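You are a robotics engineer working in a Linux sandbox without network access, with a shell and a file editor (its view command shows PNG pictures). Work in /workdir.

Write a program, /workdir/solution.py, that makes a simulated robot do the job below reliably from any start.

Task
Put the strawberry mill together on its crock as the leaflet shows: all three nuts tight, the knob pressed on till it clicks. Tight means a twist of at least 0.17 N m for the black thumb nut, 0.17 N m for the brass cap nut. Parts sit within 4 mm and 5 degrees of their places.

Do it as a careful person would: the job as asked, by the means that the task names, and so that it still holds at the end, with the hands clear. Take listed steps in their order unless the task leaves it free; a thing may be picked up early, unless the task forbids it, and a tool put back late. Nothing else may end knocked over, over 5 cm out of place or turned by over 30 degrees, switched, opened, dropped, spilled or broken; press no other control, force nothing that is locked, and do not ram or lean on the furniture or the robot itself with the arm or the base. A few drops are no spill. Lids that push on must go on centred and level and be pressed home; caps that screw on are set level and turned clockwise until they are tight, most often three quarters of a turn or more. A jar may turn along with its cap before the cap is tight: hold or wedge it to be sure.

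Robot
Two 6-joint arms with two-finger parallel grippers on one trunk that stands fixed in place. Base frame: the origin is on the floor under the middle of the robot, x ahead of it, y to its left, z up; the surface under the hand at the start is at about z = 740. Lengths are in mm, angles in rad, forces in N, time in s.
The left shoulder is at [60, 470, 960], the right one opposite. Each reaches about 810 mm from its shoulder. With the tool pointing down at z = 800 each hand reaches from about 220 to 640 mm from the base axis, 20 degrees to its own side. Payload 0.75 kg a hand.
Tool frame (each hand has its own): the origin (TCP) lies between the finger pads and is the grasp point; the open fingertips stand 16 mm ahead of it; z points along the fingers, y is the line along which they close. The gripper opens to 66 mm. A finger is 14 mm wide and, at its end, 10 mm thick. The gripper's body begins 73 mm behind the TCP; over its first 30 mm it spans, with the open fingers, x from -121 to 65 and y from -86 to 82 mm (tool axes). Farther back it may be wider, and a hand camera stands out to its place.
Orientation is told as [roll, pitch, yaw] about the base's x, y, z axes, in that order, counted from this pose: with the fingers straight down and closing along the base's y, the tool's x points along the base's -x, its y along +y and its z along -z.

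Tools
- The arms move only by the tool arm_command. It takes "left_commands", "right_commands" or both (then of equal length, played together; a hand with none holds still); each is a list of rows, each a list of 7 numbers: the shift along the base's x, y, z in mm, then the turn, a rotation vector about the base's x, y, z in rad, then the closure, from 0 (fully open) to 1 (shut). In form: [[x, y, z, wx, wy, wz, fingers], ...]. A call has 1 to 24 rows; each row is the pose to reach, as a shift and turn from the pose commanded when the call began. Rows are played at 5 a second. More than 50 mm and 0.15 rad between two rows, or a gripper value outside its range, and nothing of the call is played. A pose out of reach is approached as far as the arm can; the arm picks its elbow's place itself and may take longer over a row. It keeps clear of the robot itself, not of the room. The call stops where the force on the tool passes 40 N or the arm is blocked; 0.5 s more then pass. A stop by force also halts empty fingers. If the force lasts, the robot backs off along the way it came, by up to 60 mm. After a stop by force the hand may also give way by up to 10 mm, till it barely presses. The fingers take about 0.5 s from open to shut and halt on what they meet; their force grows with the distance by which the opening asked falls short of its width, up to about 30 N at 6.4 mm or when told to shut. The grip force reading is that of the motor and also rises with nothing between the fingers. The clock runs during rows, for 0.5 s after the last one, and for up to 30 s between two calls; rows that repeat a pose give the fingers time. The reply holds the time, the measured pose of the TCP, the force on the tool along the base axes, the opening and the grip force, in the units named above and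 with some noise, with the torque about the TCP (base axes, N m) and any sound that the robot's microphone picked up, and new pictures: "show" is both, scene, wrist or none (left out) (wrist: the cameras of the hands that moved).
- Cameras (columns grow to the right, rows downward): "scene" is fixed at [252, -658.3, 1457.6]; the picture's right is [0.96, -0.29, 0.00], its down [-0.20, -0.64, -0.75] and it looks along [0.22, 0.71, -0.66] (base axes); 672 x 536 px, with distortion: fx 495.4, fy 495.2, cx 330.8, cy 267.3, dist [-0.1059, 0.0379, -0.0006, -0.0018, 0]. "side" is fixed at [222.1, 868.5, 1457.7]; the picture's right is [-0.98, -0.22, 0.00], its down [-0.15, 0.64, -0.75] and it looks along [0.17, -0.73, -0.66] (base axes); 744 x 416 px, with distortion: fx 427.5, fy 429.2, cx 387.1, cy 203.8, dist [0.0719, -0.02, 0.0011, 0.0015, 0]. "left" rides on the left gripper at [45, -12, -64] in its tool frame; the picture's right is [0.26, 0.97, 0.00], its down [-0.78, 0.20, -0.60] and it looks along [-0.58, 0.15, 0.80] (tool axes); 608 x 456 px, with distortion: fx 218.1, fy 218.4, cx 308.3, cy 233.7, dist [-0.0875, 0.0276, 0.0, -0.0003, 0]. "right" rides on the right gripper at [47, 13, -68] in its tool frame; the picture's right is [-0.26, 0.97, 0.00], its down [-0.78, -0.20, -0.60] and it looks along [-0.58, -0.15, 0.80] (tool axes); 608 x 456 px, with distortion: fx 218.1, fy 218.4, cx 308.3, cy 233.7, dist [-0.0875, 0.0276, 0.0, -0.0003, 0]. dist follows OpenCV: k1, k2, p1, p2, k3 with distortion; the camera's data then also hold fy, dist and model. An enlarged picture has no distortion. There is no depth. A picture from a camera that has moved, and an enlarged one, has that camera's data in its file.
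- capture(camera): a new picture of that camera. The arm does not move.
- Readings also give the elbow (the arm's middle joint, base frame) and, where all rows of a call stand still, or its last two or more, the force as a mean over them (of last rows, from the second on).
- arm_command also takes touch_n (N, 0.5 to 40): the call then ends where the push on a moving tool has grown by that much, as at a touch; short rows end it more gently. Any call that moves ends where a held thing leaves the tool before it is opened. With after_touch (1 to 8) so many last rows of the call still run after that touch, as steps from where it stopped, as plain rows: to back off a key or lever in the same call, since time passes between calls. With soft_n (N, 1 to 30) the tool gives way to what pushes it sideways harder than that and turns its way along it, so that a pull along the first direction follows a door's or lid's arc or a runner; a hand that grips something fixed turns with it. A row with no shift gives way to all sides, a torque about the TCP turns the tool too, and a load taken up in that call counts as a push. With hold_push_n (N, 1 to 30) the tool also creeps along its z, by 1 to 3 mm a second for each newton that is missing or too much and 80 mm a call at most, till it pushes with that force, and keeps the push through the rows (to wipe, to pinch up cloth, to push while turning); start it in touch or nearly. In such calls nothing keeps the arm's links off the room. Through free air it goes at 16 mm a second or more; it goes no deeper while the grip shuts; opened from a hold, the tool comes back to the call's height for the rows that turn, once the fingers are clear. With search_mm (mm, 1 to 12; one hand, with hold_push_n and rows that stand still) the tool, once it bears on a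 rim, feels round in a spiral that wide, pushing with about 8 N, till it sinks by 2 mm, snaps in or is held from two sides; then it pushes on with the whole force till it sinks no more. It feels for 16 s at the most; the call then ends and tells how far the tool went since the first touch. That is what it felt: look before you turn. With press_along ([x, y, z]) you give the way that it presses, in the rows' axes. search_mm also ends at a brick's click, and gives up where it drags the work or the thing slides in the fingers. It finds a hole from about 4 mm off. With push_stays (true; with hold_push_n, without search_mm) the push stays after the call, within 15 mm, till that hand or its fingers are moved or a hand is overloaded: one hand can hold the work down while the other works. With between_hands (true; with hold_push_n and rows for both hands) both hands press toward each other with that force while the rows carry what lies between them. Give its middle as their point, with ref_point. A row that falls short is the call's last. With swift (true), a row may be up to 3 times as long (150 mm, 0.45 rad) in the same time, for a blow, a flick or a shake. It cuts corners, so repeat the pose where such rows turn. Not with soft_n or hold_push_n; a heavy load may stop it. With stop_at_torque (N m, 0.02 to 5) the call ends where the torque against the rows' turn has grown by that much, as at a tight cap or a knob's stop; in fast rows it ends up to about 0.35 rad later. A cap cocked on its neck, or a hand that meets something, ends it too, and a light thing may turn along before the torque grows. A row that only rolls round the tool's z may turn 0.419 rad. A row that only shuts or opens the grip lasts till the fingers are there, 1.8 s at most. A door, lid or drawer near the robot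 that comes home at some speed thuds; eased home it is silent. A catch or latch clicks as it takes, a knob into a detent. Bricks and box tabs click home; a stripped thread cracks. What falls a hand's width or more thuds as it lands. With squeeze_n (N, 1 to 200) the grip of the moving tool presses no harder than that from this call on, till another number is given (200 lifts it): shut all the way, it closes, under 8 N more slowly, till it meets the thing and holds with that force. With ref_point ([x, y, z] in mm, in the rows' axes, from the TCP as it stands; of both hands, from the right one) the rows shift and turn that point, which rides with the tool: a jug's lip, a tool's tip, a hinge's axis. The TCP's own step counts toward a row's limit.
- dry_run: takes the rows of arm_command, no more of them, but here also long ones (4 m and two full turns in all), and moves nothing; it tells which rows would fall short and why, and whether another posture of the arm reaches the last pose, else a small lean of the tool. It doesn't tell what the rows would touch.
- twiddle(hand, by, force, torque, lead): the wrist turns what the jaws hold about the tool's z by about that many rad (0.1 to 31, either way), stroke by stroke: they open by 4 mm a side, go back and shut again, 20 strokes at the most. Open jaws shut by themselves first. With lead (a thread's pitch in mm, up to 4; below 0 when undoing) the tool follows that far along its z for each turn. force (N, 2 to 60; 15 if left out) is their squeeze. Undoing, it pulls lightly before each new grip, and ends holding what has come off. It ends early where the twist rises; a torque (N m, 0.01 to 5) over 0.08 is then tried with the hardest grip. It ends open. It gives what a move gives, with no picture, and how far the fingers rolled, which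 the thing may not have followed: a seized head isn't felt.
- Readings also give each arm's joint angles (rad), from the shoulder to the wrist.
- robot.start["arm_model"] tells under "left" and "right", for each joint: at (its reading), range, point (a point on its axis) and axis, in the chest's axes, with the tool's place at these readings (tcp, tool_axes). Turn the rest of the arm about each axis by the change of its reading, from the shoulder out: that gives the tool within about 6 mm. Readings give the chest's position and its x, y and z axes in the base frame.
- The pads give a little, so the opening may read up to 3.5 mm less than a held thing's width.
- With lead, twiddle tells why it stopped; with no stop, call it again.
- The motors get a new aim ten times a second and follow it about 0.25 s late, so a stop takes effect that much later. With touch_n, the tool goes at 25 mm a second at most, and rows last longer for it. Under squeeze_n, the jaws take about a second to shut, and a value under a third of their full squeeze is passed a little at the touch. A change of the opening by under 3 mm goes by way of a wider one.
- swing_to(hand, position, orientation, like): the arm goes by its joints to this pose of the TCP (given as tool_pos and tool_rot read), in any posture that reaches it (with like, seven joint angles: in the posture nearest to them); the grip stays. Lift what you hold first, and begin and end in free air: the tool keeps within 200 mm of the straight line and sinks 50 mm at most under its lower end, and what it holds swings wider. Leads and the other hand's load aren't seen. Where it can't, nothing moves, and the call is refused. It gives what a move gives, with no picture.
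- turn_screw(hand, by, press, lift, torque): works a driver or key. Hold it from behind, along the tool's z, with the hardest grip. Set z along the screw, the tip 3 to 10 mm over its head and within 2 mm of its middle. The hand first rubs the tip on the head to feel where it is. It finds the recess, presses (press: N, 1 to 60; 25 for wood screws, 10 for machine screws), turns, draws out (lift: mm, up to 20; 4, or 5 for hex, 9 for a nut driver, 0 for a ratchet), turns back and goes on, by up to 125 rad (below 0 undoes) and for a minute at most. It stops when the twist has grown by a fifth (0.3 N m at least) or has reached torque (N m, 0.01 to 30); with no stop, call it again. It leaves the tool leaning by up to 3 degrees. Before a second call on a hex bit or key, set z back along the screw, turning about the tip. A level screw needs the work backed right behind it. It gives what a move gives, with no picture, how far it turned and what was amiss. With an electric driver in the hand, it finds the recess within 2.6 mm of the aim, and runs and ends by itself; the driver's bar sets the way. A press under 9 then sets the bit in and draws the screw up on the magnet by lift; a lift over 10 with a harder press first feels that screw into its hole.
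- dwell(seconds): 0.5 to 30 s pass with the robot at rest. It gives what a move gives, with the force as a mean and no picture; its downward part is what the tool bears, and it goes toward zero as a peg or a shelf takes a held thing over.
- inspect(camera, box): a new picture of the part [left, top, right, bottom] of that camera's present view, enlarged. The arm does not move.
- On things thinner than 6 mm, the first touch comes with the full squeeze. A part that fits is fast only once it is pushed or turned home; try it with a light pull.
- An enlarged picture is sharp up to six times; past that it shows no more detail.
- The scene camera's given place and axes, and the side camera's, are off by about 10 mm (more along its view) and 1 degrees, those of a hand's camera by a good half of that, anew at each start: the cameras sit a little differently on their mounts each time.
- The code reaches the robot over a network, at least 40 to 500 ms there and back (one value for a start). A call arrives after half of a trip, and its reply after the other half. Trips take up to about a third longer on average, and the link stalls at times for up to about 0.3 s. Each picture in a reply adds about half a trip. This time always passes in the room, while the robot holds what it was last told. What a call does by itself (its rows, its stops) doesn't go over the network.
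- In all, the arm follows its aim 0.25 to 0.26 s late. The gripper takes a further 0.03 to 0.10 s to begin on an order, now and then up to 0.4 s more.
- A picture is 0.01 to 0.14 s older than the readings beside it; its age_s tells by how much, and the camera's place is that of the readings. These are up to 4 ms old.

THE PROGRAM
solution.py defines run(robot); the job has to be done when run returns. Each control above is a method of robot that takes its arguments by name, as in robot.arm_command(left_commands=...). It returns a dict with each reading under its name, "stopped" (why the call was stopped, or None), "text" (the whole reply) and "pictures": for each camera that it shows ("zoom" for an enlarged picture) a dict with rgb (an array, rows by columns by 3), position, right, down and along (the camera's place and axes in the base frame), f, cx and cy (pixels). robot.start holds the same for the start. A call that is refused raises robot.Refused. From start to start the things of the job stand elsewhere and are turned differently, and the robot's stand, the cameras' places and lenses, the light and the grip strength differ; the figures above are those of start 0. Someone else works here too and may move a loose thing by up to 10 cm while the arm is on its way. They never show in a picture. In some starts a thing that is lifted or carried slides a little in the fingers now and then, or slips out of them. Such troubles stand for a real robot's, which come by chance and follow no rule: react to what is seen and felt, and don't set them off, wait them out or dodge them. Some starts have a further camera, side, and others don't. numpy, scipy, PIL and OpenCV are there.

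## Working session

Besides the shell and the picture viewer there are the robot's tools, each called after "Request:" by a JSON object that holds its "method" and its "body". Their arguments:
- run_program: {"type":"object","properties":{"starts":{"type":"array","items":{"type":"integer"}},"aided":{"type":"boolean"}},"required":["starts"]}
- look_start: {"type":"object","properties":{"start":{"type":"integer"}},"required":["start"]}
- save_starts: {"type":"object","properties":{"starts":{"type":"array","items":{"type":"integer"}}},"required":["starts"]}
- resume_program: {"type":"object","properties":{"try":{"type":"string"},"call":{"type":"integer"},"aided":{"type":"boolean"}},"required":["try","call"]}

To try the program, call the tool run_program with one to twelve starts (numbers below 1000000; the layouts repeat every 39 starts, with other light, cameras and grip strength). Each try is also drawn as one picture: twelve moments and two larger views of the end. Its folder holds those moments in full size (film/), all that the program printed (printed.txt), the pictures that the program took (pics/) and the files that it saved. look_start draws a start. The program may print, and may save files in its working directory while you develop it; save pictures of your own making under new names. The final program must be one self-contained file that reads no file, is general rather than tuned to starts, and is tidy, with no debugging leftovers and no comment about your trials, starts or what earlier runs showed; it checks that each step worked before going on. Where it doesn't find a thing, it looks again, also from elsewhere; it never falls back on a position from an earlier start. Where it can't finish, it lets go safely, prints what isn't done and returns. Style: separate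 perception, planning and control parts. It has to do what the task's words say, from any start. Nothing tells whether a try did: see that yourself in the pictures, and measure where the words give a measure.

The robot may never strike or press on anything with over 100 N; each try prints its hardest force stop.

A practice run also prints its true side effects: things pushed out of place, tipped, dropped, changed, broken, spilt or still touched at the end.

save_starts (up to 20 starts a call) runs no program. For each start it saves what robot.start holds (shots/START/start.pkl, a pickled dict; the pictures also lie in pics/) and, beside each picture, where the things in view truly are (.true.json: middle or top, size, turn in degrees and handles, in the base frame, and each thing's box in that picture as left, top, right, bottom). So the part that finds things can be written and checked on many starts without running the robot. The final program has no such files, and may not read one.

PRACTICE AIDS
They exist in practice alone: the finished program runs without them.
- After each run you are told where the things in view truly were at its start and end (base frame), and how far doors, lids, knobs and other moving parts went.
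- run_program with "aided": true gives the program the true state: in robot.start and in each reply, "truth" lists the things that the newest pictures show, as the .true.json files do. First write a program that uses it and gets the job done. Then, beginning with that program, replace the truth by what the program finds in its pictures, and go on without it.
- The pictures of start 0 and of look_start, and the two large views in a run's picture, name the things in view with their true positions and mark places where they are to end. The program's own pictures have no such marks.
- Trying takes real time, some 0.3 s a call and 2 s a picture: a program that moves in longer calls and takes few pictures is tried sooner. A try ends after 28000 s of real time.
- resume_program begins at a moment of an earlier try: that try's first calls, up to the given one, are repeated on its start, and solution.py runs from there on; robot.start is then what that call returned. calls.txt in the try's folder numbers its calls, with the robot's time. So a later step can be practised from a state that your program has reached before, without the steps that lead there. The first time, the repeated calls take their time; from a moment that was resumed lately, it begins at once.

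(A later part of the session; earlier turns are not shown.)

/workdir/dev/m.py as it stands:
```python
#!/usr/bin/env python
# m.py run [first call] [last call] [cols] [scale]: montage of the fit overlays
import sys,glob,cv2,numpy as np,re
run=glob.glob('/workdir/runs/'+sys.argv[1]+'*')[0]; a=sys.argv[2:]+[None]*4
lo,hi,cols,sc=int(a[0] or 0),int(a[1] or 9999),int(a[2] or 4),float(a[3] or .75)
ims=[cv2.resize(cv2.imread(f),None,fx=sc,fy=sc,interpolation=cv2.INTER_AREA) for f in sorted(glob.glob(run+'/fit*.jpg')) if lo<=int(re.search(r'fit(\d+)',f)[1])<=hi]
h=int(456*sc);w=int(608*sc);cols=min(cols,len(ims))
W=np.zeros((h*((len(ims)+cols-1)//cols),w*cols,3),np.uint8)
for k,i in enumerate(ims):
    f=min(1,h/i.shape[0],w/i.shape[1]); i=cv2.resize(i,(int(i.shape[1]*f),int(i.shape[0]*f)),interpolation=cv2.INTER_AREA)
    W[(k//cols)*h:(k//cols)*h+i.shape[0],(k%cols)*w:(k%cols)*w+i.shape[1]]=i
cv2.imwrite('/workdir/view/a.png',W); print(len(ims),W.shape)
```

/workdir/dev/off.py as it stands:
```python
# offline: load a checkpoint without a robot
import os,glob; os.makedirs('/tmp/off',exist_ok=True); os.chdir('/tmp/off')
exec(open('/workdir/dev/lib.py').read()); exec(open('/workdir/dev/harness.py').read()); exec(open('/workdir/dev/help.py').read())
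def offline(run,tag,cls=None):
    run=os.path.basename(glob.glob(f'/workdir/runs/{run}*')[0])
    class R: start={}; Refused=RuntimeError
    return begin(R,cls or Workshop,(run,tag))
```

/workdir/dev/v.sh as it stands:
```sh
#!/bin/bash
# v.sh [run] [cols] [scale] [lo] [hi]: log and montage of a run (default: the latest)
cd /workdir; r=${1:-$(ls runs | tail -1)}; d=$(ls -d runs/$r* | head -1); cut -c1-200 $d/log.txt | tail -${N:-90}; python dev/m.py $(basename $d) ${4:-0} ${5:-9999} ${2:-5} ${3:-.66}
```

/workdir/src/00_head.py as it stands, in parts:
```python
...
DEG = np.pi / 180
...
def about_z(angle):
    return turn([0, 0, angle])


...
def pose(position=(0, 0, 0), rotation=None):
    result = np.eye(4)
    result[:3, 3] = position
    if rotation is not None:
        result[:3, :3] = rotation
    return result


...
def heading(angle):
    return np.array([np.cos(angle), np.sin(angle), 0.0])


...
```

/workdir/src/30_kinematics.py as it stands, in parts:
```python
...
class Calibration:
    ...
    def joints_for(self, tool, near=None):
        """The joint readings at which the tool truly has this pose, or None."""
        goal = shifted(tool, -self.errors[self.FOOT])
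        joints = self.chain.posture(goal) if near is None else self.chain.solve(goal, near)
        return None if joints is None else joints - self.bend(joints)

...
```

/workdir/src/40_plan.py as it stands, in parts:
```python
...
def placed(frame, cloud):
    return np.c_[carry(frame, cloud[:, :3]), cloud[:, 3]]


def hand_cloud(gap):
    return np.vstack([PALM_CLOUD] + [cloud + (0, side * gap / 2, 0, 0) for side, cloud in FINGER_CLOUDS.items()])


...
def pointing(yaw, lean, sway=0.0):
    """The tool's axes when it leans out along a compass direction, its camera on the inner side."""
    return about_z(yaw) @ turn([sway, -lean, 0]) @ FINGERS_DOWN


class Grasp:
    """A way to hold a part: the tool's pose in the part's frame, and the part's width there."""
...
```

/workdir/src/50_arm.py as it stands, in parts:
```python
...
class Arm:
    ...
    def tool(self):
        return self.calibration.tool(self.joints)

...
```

```bash
cd /workdir; N=150 dev/v.sh 028 6 .42 | grep -v checkp | cut -c1-170
```

```text
[328] [('paddle', [438.0, 156.0, 839.0], 19.0, 0, [806.0, 873.0]), ('crank', [459.0, 138.0, 869.0], -41.0, 2, [855.0, 884.0])]
[329] locate crank 0.64 400 [-0.   0.2  2.7  2.4  2.   0. ] 0.57
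[329] rel [  0.36  -2.72  56.68   2.     2.33 -59.95] [('paddle', [438.0, 156.0, 839.0], 19.0, 0, [806.0, 873.0]), ('crank', [459.0, 138.0, 869.0], -41.0, 2, [855.0, 884.
[329] plan cap True left 0.18 0.0 45 45 1.1 [434.28 154.03 864.26] 19.46
[333] locate cap 0.75 400 [-2.4 -3.8 -1.1  0.1  0.1 -0. ] 0.15
[336] at 14 [-0.4 -0.4 -1.6  0.1 -0.2 -0.1]
[337] locate cap 0.73 400 [-0.2  0.5  0.3  0.1  0.1 -0. ] 0.11
[341] at 0 [-0.8 -0.2 -0.8  0.  -0.2  0. ]
[342] shut 20.5 23 [ 0.1 -0.3  0.1 -0.1 -0.  -0. ]
[344] locate cap 0.65 348 [ 0.8 -0.3  0.3  0.   0.4 -0. ] 0.18
[344] grip 20.5 [-0.13  0.2  22.7 ] [ -0.11   0.2  -75.03]
[347] locate cap 0.65 348 [-0.3  0.3 -0.5  0.1  0.1 -0. ] 0.19
[347] grip 20.5 [-0.06  0.23 22.7 ] [ -0.23   0.27 -75.05]
[348] locate crock+hopper+sieve+paddle+bar+crank 0.45 307 [ 0.  -0.  -0.1 -0.  -0.   0.1] 0.57
[350] locate thread 0.56 177 [-0.9  0.2  4.   0.   0.   0. ] 0.06
[353] locate thread 0.54 177 [ 1.  -1.9  4.  -0.   0.  -0. ] 0.06
[353] fix [-0.04 -0.74  0.9 ] [434.25 153.28 865.08]
[354] locate cap 0.65 348 [ 0.1 -0.2  0.3  0.3  0.3  0. ] 0.08
[354] grip 20.5 [-0.01  0.21 22.39] [ -0.08  -0.1  -75.05]
[362] locate cap 0.59 361 [-0.5  1.3  0.6  0.  -0.1  0. ] 0.12
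[362] grip 20.5 [ 0.14  0.1  22.18] [  0.     0.17 -75.01]
[364] down False [-0.1 -0.5  6.8  0.   0.1  0.1] [-8.4  7.3 -1.4]
[365] down False [ 0.8 -1.5  5.5 -0.3 -0.1  0.1] [ 2.  -2.1  7.3]
[366] down True [ 0.8 -1.5  5.4 -0.3 -0.2  0.1] [ 4.7 -3.8  9.1]
[367] locate cap 0.62 355 [-0.4  1.4  0.1  0.1  0.1  0. ] 0.12
[367] cap [ 0.4 -0.1  5.5] [('crock', 146.0, 0, 740.0), ('sieve', 70.0, 0, 803.0), ('crank', -40.0, 2, 855.0), ('cap', -171.0, 1, 871.0)]
[367] pressed 3 [ 0.5  0.1 11.8] tilt [-0.1 -0.1] F [ 5. -4.  9.] Tz 0.03 20.5 roll 2.8 lead [ 1. 23. 11. -4. -2.  1.]
[369] rolled [ 0.6 -0.3 10.6] tilt [ 0.1 -0.1] F [ 0. -0.  9.] Tz 0.11 20.5 roll -2.79 lead [-0. 22.  9. -1.  3. -9.]
[371] open [ 0.5 -0.6 11. ] tilt [ 0.  -0.1] F [ 3. -3. -0.] Tz 0.04 37.8 roll -2.79 lead [-0.  0.  1. -1. -1.  0.]
[374] back [ 2.7 -1.2 20.6] tilt [ 0.9 -0.6] F [ 6. -4. -1.] Tz -0.1 37.8 roll 2.79 lead [ 1. -5. -2.  0.  5.  8.]
[375] locate cap 0.69 400 [-0.8  0.9 -0.8 -0.6  0.   0. ] 0.09
[375] cap [-0.4  0.9  4.7] [('crock', 146.0, 0, 740.0), ('sieve', 70.0, 0, 803.0), ('crank', -41.0, 2, 855.0), ('cap', -132.0, 0, 870.0)]
[377] shut [-1.4  1.1 10. ] tilt [-0.  -0.1] F [-5.  5.  0.] Tz 0.02 20.8 roll 2.8 lead [ 4. 15.  2. -1.  1. -3.]
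[377] pressed 0 [-1.4  1.1 10. ] tilt [-0.  -0.1] F [-5.  5.  0.] Tz 0.02 20.8 roll 2.8 lead [ 4. 15.  2. -1.  1. -3.]
[379] rolled [-2.  -0.2  9.4] tilt [-0.  -0.1] F [ 4. -2.  6.] Tz 0.08 20.8 roll -2.79 lead [ 1. 14.  2. -1.  3. -8.]
[381] open [-2.1  0.2  9.3] tilt [-0.2 -0.1] F [ 1. -0. -0.] Tz 0.03 37.4 roll -2.79 lead [ 2. -0.  0. -3. -2.  2.]
[384] back [ 1.5  0.2 19.4] tilt [ 0.6 -0.4] F [ 2. -1. -1.] Tz -0.09 37.4 roll 2.79 lead [-2. -6. -0. -1. -1.  7.]
[385] locate cap 0.73 400 [ 1.4 -0.3 -0.7  0.3 -0.4  0. ] 0.15
[385] cap [1.  0.6 4. ] [('crock', 146.0, 0, 740.0), ('sieve', 68.0, 0, 803.0), ('crank', -105.0, 8, 849.0), ('cap', -89.0, 1, 869.0)]
[387] shut [ 1.6 -0.   8.6] tilt [0.1 0. ] F [ 1. -1.  5.] Tz 0.12 20.9 roll 2.8 lead [ 2. 12.  2.  3.  2. -4.]
[388] pressed 6 [1.7 0.1 8.4] tilt [0.1 0. ] F [ 1.  0. 10.] Tz 0.03 20.9 roll 2.8 lead [ 0. 25. 13. -3.  3.  0.]
[390] rolled [2.3 0.3 7.5] tilt [0.  0.2] F [ 2. -2. 10.] Tz 0.11 20.9 roll -2.8 lead [ 1. 21. 17. -1.  0. -3.]
[392] open [ 2.1 -0.3  7.7] tilt [-0.1  0. ] F [-2.  1. -1.] Tz 0.05 37.7 roll -2.8 lead [ 0. -0.  2. -3. -1.  0.]
[395] back [-0.8  2.7 14.6] tilt [-0.1  0.2] F [-2.  1. -0.] Tz -0.13 37.7 roll 2.79 lead [ 0. -6. -1.  2. -5.  9.]
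[396] locate cap 0.73 400 [ 0.3  0.5 -1.  -0.  -0.3  0. ] 0.16
[396] cap [1.2 1.1 3. ] [('crock', 146.0, 0, 740.0), ('sieve', 68.0, 0, 803.0), ('crank', -105.0, 8, 849.0), ('cap', -44.0, 1, 868.0)]
[398] shut [1.7 0.7 9.4] tilt [ 0.2 -0. ] F [-8.  7.  0.] Tz -0.03 20.8 roll 2.79 lead [ 3. 15. -6.  3.  1. -2.]
[399] pressed 6 [1.7 0.9 9.2] tilt [0.1 0.1] F [ 2. -2. 10.] Tz -0.02 20.8 roll 2.79 lead [-0. 24. 15. -2. -0. -0.]
[401] rolled [1.6 0.9 8.1] tilt [0.  0.1] F [-2.  2.  7.] Tz 0.09 20.8 roll -2.79 lead [ 0. 22. 15. -3.  1. -7.]
[403] open [1.8 1.1 8.3] tilt [0.  0.1] F [-0.  1.  0.] Tz -0.02 37.7 roll -2.8 lead [ 1.  0.  0. -0. -1.  3.]
[406] back [ 1.4  0.3 16.4] tilt [ 0.4 -0.3] F [ 3. -0. -1.] Tz -0.06 37.7 roll 2.8 lead [-1. -4.  2.  1. -1.  1.]
[407] locate cap 0.74 400 [-0.1  0.2 -0.8 -0.1 -0.2  0. ] 0.11
[407] cap [1.2 1.3 2.2] [('crock', 146.0, 0, 740.0), ('sieve', 68.0, 0, 803.0), ('crank', -104.0, 8, 849.0), ('cap', 2.0, 1, 868.0)]
[409] shut [0.9 0.9 6.7] tilt [0.1 0. ] F [-3.  4.  4.] Tz -0.07 20.7 roll 2.8 lead [ 2. 14.  3. -1.  3. -0.]
[410] pressed 10 [1.4 1.2 6.6] tilt [0.2 0.1] F [ 4. -2. 15.] Tz 0.02 20.7 roll 2.8 lead [ 0. 33. 19. -2.  3.  2.]
[412] rolled [0.7 1.3 5.8] tilt [ 0.1 -0.1] F [-1.  0. 11.] Tz 0.13 20.7 roll -2.79 lead [ 1. 34. 14. -5.  7. -8.]
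[414] open [0.3 0.6 6.2] tilt [-0.2 -0.3] F [ 2. -1. -2.] Tz 0.06 37.7 roll -2.8 lead [ 1. -1.  3. -6. -3.  3.]
[417] back [ 2.8  0.1 15.7] tilt [ 0.7 -0.4] F [ 4. -2. -1.] Tz -0.13 37.7 roll 2.8 lead [ 2. -5. -4.  2.  4.  4.]
[418] locate cap 0.76 394 [-0.9 -1.2 -0.7  0.8 -0.5  0. ] 0.11
[418] cap [0.3 0.1 1.4] [('crock', 146.0, 0, 740.0), ('sieve', 68.0, 0, 803.0), ('crank', -104.0, 8, 849.0), ('cap', 47.0, 2, 867.0)]
[420] shut [ 0.6 -0.6  7.2] tilt [ 0.1 -0.1] F [ 3. -1.  6.] Tz -0.05 20.8 roll 2.8 lead [ 3. 14.  6.  1.  2.  0.]
[421] pressed 10 [ 0.8 -0.4  7. ] tilt [ 0.1 -0.1] F [ 4. -2. 15.] Tz -0.02 20.8 roll 2.8 lead [ 1. 33. 19. -4.  3.  2.]
[423] rolled [0.8 0.4 5.6] tilt [ 0.1 -0. ] F [ 0. -1. 14.] Tz 0.09 20.8 roll -2.79 lead [ 1. 32. 15. -3.  6. -8.]
[425] open [0.9 0.7 6. ] tilt [ 0.1 -0. ] F [-0. -0. -1.] Tz 0.01 37.7 roll -2.79 lead [ 1.  1. -0. -0. -1.  3.]
[428] back [ 0.7 -1.9 15.3] tilt [ 0.4 -0.4] F [-1.  1. -2.] Tz -0.06 37.7 roll 2.79 lead [ 1. -6.  0.  1. -2.  6.]
[429] locate cap 0.75 400 [-0.2  0.9 -1.1 -0.1 -0.   0. ] 0.1
[429] cap [0.2 1.  0.3] [('crock', 146.0, 0, 740.0), ('sieve', 68.0, 0, 803.0), ('crank', -104.0, 4, 853.0), ('cap', 91.0, 0, 866.0)]
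[431] shut [0.7 0.8 5.6] tilt [ 0. -0.] F [-0. -0.  4.] Tz 0.06 20.8 roll 2.79 lead [-3. 12.  7. -0.  0. -1.]
[432] pressed 10 [0.7 0.8 5.3] tilt [ 0. -0.] F [ 4. -4. 16.] Tz 0.04 20.8 roll 2.79 lead [ 0. 32. 19. -4.  3. -0.]
[434] rolled [0.3 1.1 4.3] tilt [-0.   0.1] F [ 4. -3. 14.] Tz 0.1 20.8 roll -2.79 lead [-0. 31. 16. -3.  5. -5.]
[436] open [-0.2  0.7  4.6] tilt [-0.1 -0.1] F [ 2. -2.  0.] Tz 0.05 37.6 roll -2.8 lead [ 0.  1. -0. -3. -0.  1.]
[439] back [ 1.6  0.4 13.6] tilt [ 0.6 -0.3] F [ 3. -1. -2.] Tz -0.18 37.6 roll 2.79 lead [-0. -5. -4.  1.  2. 10.]
[440] locate cap 0.75 400 [-0.  -1.1 -0.7  1.1 -0.2  0. ] 0.13
[440] cap [ 0.1 -0.1 -0.4] [('crock', 146.0, 0, 740.0), ('sieve', 68.0, 0, 803.0), ('crank', -105.0, 2, 855.0), ('cap', 137.0, 2, 865.0)]
[443] shut [0.1 0.3 6.5] tilt [-0.2  0. ] F [ 0. -0. -1.] Tz 0.09 20.8 roll 2.79 lead [ 1. -0. -0.  0.  0.  2.]
[444] pressed 10 [0.1 0.5 6. ] tilt [-0.1  0. ] F [ 3. -3. 14.] Tz 0.01 20.8 roll 2.79 lead [-0. 32. 17. -4.  4. -0.]
[446] rolled [0.1 1.6 5.6] tilt [-0.3  0.1] F [-2.  2. 14.] Tz 0.14 20.8 roll -2.79 lead [ 2. 32. 17. -4.  2. -7.]
[448] open [-0.3  2.   6.1] tilt [-0.5  0.2] F [-5.  4. -1.] Tz 0.0 37.4 roll -2.8 lead [ 1.  1.  1. -1. -4.  3.]
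[451] back [ 1.2 -2.8 14.2] tilt [ 0.8 -0.6] F [ 2.  0. -2.] Tz -0.09 37.4 roll 2.79 lead [-0. -3. -4. -1.  1.  9.]
[452] locate cap 0.73 400 [1.7 0.5 0.2 0.7 0.9 0. ] 0.1
[452] cap [ 1.8  0.4 -0.2] [('crock', 146.0, 0, 740.0), ('sieve', 67.0, 0, 803.0), ('crank', -51.0, 2, 855.0), ('cap', -178.0, 2, 865.0)]
[455] shut [1.  0.4 6.2] tilt [0.1 0.4] F [-1.  0.  0.] Tz 0.03 20.7 roll 2.79 lead [-1. -1.  2. -3. -3. -0.]
[456] pressed 15 [0.6 1.4 5.3] tilt [-0.1  0.7] F [ 2. -2. 19.] Tz -0.04 20.7 roll 2.79 lead [ 1. 41. 24. -2. -0.  2.]
[458] rolled [0.5 2.3 3.4] tilt [-0.3  0.6] F [-2.  1. 16.] Tz 0.11 20.7 roll -2.8 lead [ 3. 39. 21. -5.  3. -2.]
[460] open [0.8 2.5 3.9] tilt [-0.2  0.6] F [ 0.  0. -2.] Tz -0.02 38.0 roll -2.8 lead [ 0.  2. -1.  1.  1.  2.]
[463] back [ 4.   0.8 14.2] tilt [ 0.7 -0.4] F [ 0. -0. -1.] Tz -0.1 38.0 roll 2.79 lead [-1. -3. -4.  3.  1. 13.]
[464] locate cap 0.77 400 [-0.9  2.1 -0.4 -0.3  0.2  0. ] 0.18
[464] cap [ 0.9  2.5 -0.6] [('crock', 146.0, 0, 740.0), ('sieve', 67.0, 0, 803.0), ('crank', -3.0, 0, 857.0), ('cap', -133.0, 0, 865.0)]
[466] shut [0.6 2.3 3.9] tilt [-0.   0.1] F [0. 0. 4.] Tz 0.05 20.7 roll 2.79 lead [ 3. 11.  6.  2. -0. -2.]
[467] pressed 20 [0.5 2.5 3.6] tilt [0.  0.3] F [-0. -1. 22.] Tz -0.03 20.7 roll 2.79 lead [-1. 50. 31. -3.  3.  3.]
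[469] rolled [0.1 2.7 0.8] tilt [-0.1  0.4] F [-2.  0. 18.] Tz 0.18 20.7 roll -2.79 lead [ -1.  47.  26.  -4.   9. -12.]
[471] open [0.2 2.8 1.3] tilt [-0.1  0.4] F [ 0.  1. -1.] Tz -0.04 37.6 roll -2.8 lead [ 0.  1.  1. -0. -1.  8.]
[474] back [ 2.3  2.6 13.2] tilt [ 0.4 -0.5] F [ 0. -0. -2.] Tz -0.11 37.6 roll 2.79 lead [-1. -2. -6. -0.  1. 14.]
[475] locate cap 0.69 400 [-0.3  1.4  0.1 -0.8  0.2  0. ] 0.11
[475] cap [ 0.6  3.9 -0.5] [('crock', 146.0, 0, 740.0), ('sieve', 67.0, 0, 803.0), ('crank', 45.0, 1, 856.0), ('cap', -87.0, 1, 865.0)]
[477] shut [1.2 3.6 6. ] tilt [0.2 0.1] F [ 2. -2.  5.] Tz 0.04 20.9 roll 2.79 lead [ 3. 13.  8.  3. -1.  0.]
22 (764, 1530, 3)
```

View /workdir/view/a.png

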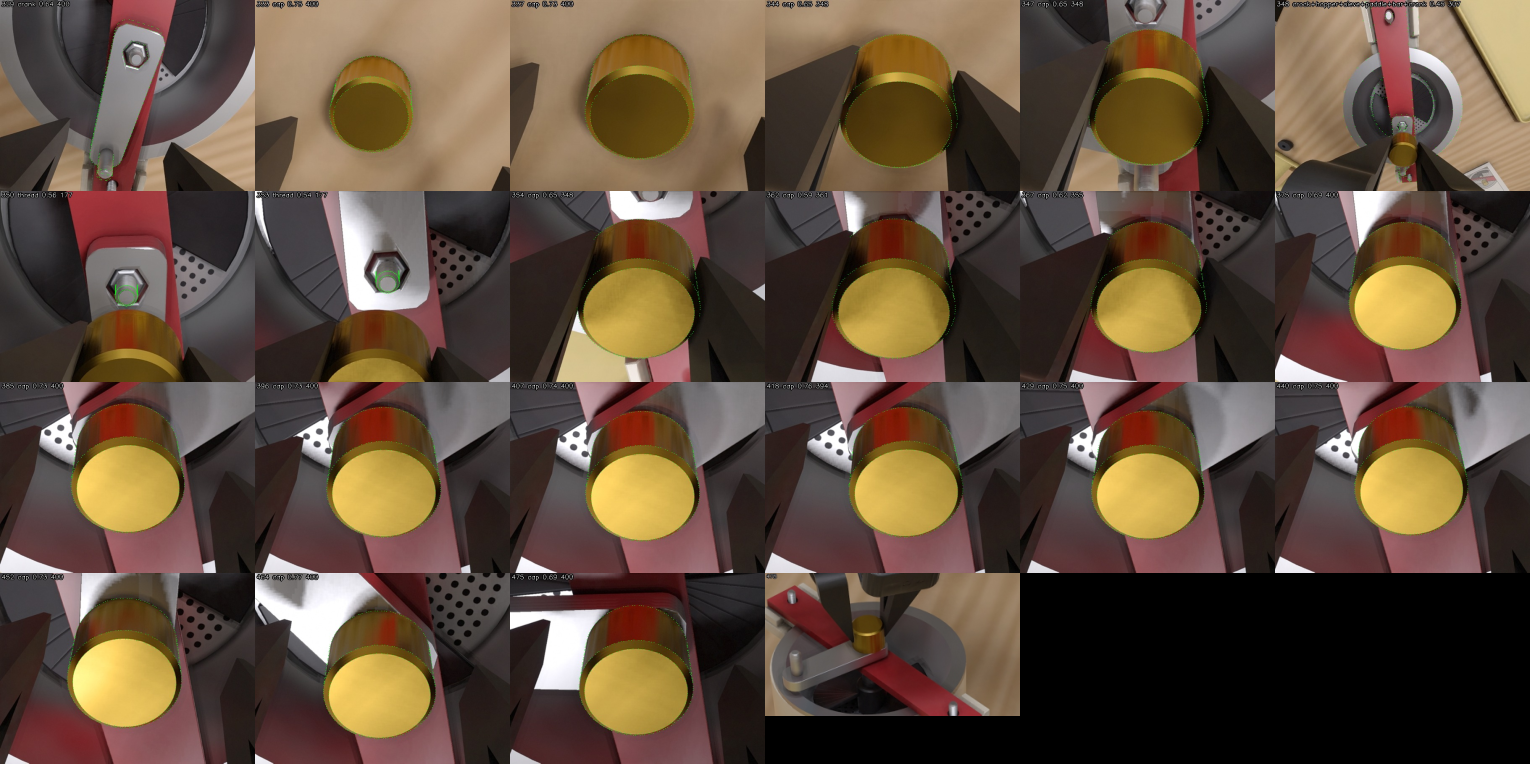

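```bash
cd /workdir; cat > dev/k1.py <<'E'
exec(open('/workdir/dev/off.py').read())
# frame: crank's own
cap=hand_cloud(38)
for yaw,sg,label in((np.pi,1,'camera up/in?'),(0,-1,'other')):
  for lean in(35,40,45,50,55,60,65):
    g=Grasp((54,0,4.5),yaw,sg*lean*DEG,18,3); H=placed(g.tool,hand_cloud(34)); tree=cKDTree(H[:,:3]); row=[]
    for psi in range(0,360,15):
        T=pose((0,0,7.6+6+16),pointing(psi*DEG,0)); C=placed(T,cap); d,i=tree.query(C[:,:3]); row.append((d-C[:,3]-H[i,3]).min())
    print(label,lean,'tool x',g.tool[:3,0].round(1),'z',g.tool[:3,2].round(1),'low',round(H[:,2].min()),' '.join(f'{r:3.0f}' for r in row))
print(pointing(0,0))
job=offline('028','end')
for A in job.arms:
  print(A.side)
  for d in(560,600,640,680,720,760,800):
    row=[]
    for lean in(45,50,55):
      for off in(0,20,40):
        az=0.9*(1 if A.side=='right' else -1); P=np.r_[(A.shoulder+d*heading(az))[:2],858]; F=pose(P,about_z(az+np.pi+off*DEG))
        q=A.calibration.joints_for(F@Grasp((54,0,4.5),np.pi,lean*DEG,18,3).tool); row.append('   -     ' if q is None else f'{q[3]:4.1f},{q[4]:4.2f}')
    print(d,' | '.join(row))
E
python dev/k1.py
```

```text
camera up/in? 35 tool x [ 0.8 -0.  -0.6] z [-0.6  0.  -0.8] low 3  -9  -9  -8  -8  -8  -9  -9  -9  -8  -8  -9  -9  -8  -9  -9  -8  -8  -9  -9  -9  -8  -8  -8  -9
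camera up/in? 40 tool x [ 0.8 -0.  -0.6] z [-0.6  0.  -0.8] low 3  -9  -9  -9  -9  -9  -9  -8  -9  -9  -9  -9  -8  -8  -8  -9  -9  -9  -9  -8  -9  -9  -9  -9  -9
camera up/in? 45 tool x [ 0.7 -0.  -0.7] z [-0.7  0.  -0.7] low 3  -9  -8  -9  -8  -8  -8  -9  -8  -8  -9  -8  -8  -7  -8  -8  -9  -8  -8  -9  -8  -8  -8  -9  -8
camera up/in? 50 tool x [ 0.6 -0.  -0.8] z [-0.8  0.  -0.6] low 3  -9  -8  -8  -9  -7  -8  -9  -8  -7  -9  -9  -9  -6  -9  -9  -9  -7  -8  -9  -8  -7  -9  -8  -8
camera up/in? 55 tool x [ 0.6 -0.  -0.8] z [-0.8  0.  -0.6] low 1  -9  -9  -9  -6  -8  -9  -9  -9  -8  -8  -6  -7  -5  -7  -6  -8  -8  -9  -9  -9  -8  -6  -9  -9
camera up/in? 60 tool x [ 0.5 -0.  -0.9] z [-0.9  0.  -0.5] low -7  -9  -8  -9  -0  -7  -6  -8  -6  -7  -0  -2  -2   3  -2  -2  -0  -7  -6  -8  -6  -7  -0  -9  -8
camera up/in? 65 tool x [ 0.4 -0.  -0.9] z [-0.9  0.  -0.4] low -16  -9  -8  -8   7  -5  -5  -6  -5  -5   9   6   7  13   7   6   9  -5  -5  -6  -5  -5   7  -8  -8
other 35 tool x [-0.8  0.   0.6] z [-0.6  0.  -0.8] low 3  -9  -8  -9  -8  -8  -8  -7  -8  -8  -7  -8  -9  -9  -9  -8  -7  -8  -8  -7  -8  -8  -8  -9  -8
other 40 tool x [-0.8  0.   0.6] z [-0.6  0.  -0.8] low -6  -8  -9  -7  -7  -7  -7  -6  -7  -7  -8  -9  -9  -8  -9  -9  -8  -7  -7  -6  -7  -7  -7  -7  -9
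other 45 tool x [-0.7  0.   0.7] z [-0.7  0.  -0.7] low -19  -7  -9  -8  -6  -7  -8  -7  -8  -7  -7  -9  -8  -8  -8  -9  -7  -7  -8  -7  -8  -7  -6  -8  -9
other 50 tool x [-0.6  0.   0.8] z [-0.8  0.  -0.6] low -32  -7  -8  -8  -5  -7  -8  -5  -8  -7  -5  -8  -7  -1  -7  -8  -5  -7  -8  -5  -8  -7  -5  -8  -8
other 55 tool x [-0.6  0.   0.8] z [-0.8  0.  -0.6] low -45  -8  -9  -7   1  -6  -9  -5  -9  -6   1   1   2   8   2   1   1  -6  -9  -5  -9  -6   1  -7  -9
other 60 tool x [-0.5  0.   0.9] z [-0.9  0.  -0.5] low -57  -7  -7  -8   6  -5  -7  -4  -7  -5   6   9  11  17  11   9   6  -5  -7  -4  -7  -5   6  -8  -7
other 65 tool x [-0.4  0.   0.9] z [-0.9  0.  -0.4] low -68  -6  -7  -7  13   3   1   5   1   3  13  17  18  24  18  17  13   3   1   5   1   3  13  -7  -7
[[-1.  0.  0.]
 [ 0.  1.  0.]
 [ 0.  0. -1.]]
left
560    -      | -1.3,0.35 | -1.1,0.71 |    -      | -1.6,0.38 | -1.2,0.74 |    -      | -1.9,0.46 | -1.4,0.78
600    -      | -1.1,0.36 | -1.0,0.74 |    -      | -1.5,0.37 | -1.2,0.75 |    -      | -1.8,0.42 | -1.3,0.78
640    -      | -1.0,0.39 | -0.9,0.78 |    -      | -1.3,0.37 | -1.1,0.77 |    -      | -1.6,0.39 | -1.2,0.78
680    -      | -0.8,0.44 | -0.8,0.84 |    -      | -1.1,0.39 | -1.0,0.81 |    -      | -1.4,0.38 | -1.1,0.80
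720  0.0,0.31 | -0.6,0.52 | -0.7,0.94 |    -      | -0.9,0.44 | -0.9,0.88 |    -      | -1.2,0.40 | -1.0,0.85
760  0.0,0.44 | -0.5,0.64 |    -      |  0.0,0.28 | -0.7,0.53 |    -      |    -      | -1.0,0.45 |    -     
800    -      |    -      |    -      |  0.0,0.46 |    -      |    -      |  0.0,0.28 | -0.7,0.57 |    -     
right
560    -      |  1.4,0.36 |  1.1,0.73 |    -      |  1.7,0.39 |  1.3,0.75 |    -      |  2.0,0.47 |  1.4,0.79
600    -      |  1.2,0.37 |  1.1,0.75 |    -      |  1.6,0.38 |  1.2,0.76 |    -      |  1.9,0.43 |  1.4,0.79
640    -      |  1.0,0.40 |  1.0,0.79 |    -      |  1.4,0.38 |  1.2,0.78 |    -      |  1.7,0.41 |  1.3,0.79
680    -      |  0.9,0.45 |  0.9,0.85 |    -      |  1.2,0.40 |  1.1,0.82 |    -      |  1.5,0.39 |  1.2,0.82
720  0.1,0.31 |  0.7,0.53 |  0.8,0.96 |    -      |  1.0,0.45 |  1.0,0.90 |    -      |  1.3,0.41 |  1.1,0.87
760  0.1,0.45 |  0.6,0.66 |    -      |  0.1,0.28 |  0.8,0.54 |    -      |    -      |  1.0,0.46 |    -     
800    -      |    -      |    -      |  0.1,0.46 |    -      |    -      |  0.1,0.28 |  0.8,0.59 |    -     
```

View /workdir/runs/028_start0/film.png

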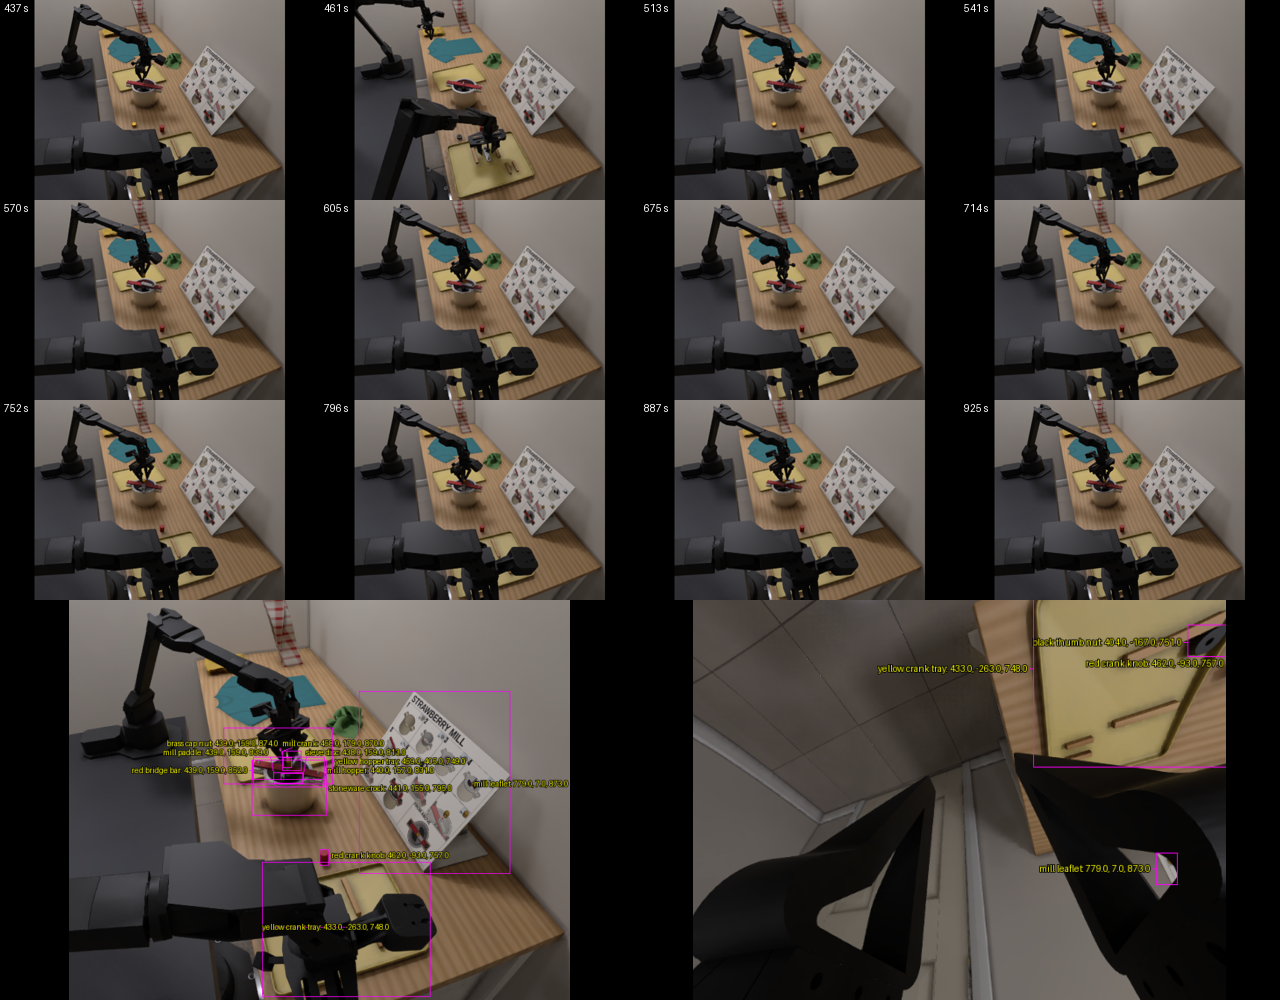

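```bash
cd /workdir; ls; wc -l src/*.py dev/*.py; cat dev/build.sh
```

```text
__pycache__
dev
pics
runs
shots
solution.py
src
start0
view
   118 src/00_head.py
   184 src/10_shape.py
   170 src/15_parts.py
   335 src/20_fit.py
   113 src/30_kinematics.py
    91 src/32_calibrate.py
   290 src/40_plan.py
   204 src/50_arm.py
   132 src/60_job.py
    19 dev/c1.py
    34 dev/c2.py
    57 dev/e1.py
    32 dev/e10.py
    16 dev/e11.py
    19 dev/e12.py
    31 dev/e13.py
    17 dev/e2.py
    18 dev/e3.py
    55 dev/e4.py
    23 dev/e5.py
    14 dev/e6.py
    10 dev/e7.py
    24 dev/e8.py
    44 dev/e9.py
    11 dev/f1.py
    27 dev/f2.py
    14 dev/f3.py
    44 dev/f4.py
    55 dev/f5.py
    43 dev/f6.py
    13 dev/fr1.py
    23 dev/fr2.py
    14 dev/fr3.py
    13 dev/fr4.py
     7 dev/fr5.py
    18 dev/fr6.py
    15 dev/fr7.py
     7 dev/fr8.py
    20 dev/g1.py
    31 dev/g2.py
    50 dev/g3.py
    20 dev/g4.py
    69 dev/geo.py
    13 dev/h1.py
    88 dev/harness.py
    41 dev/help.py
    20 dev/k1.py
     9 dev/l2.py
     8 dev/l3.py
    10 dev/lay.py
    53 dev/lib.py
    12 dev/m.py
    17 dev/mont.py
     7 dev/off.py
    27 dev/ortho.py
    21 dev/plan.py
     7 dev/q.py
    11 dev/q2.py
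    19 dev/rec.py
     8 dev/showlog.py
    22 dev/t1.py
     5 dev/t2.py
    21 dev/t3.py
     7 dev/t4.py
     8 dev/truth.py
    39 dev/x1.py
    40 dev/x2.py
   147 dev/x3_full.py
    33 dev/x4.py
    56 dev/xlib.py
  3293 total
#!/bin/bash
# build.sh [dev driver ...]: without drivers, the final program (lines marked #dev are left out)
cd /workdir
if [ $# = 0 ]; then cat src/*.py | grep -v '#dev$' > solution.py; else cat src/*.py "$@" > solution.py; fi
python -m py_compile solution.py && wc -l solution.py
```

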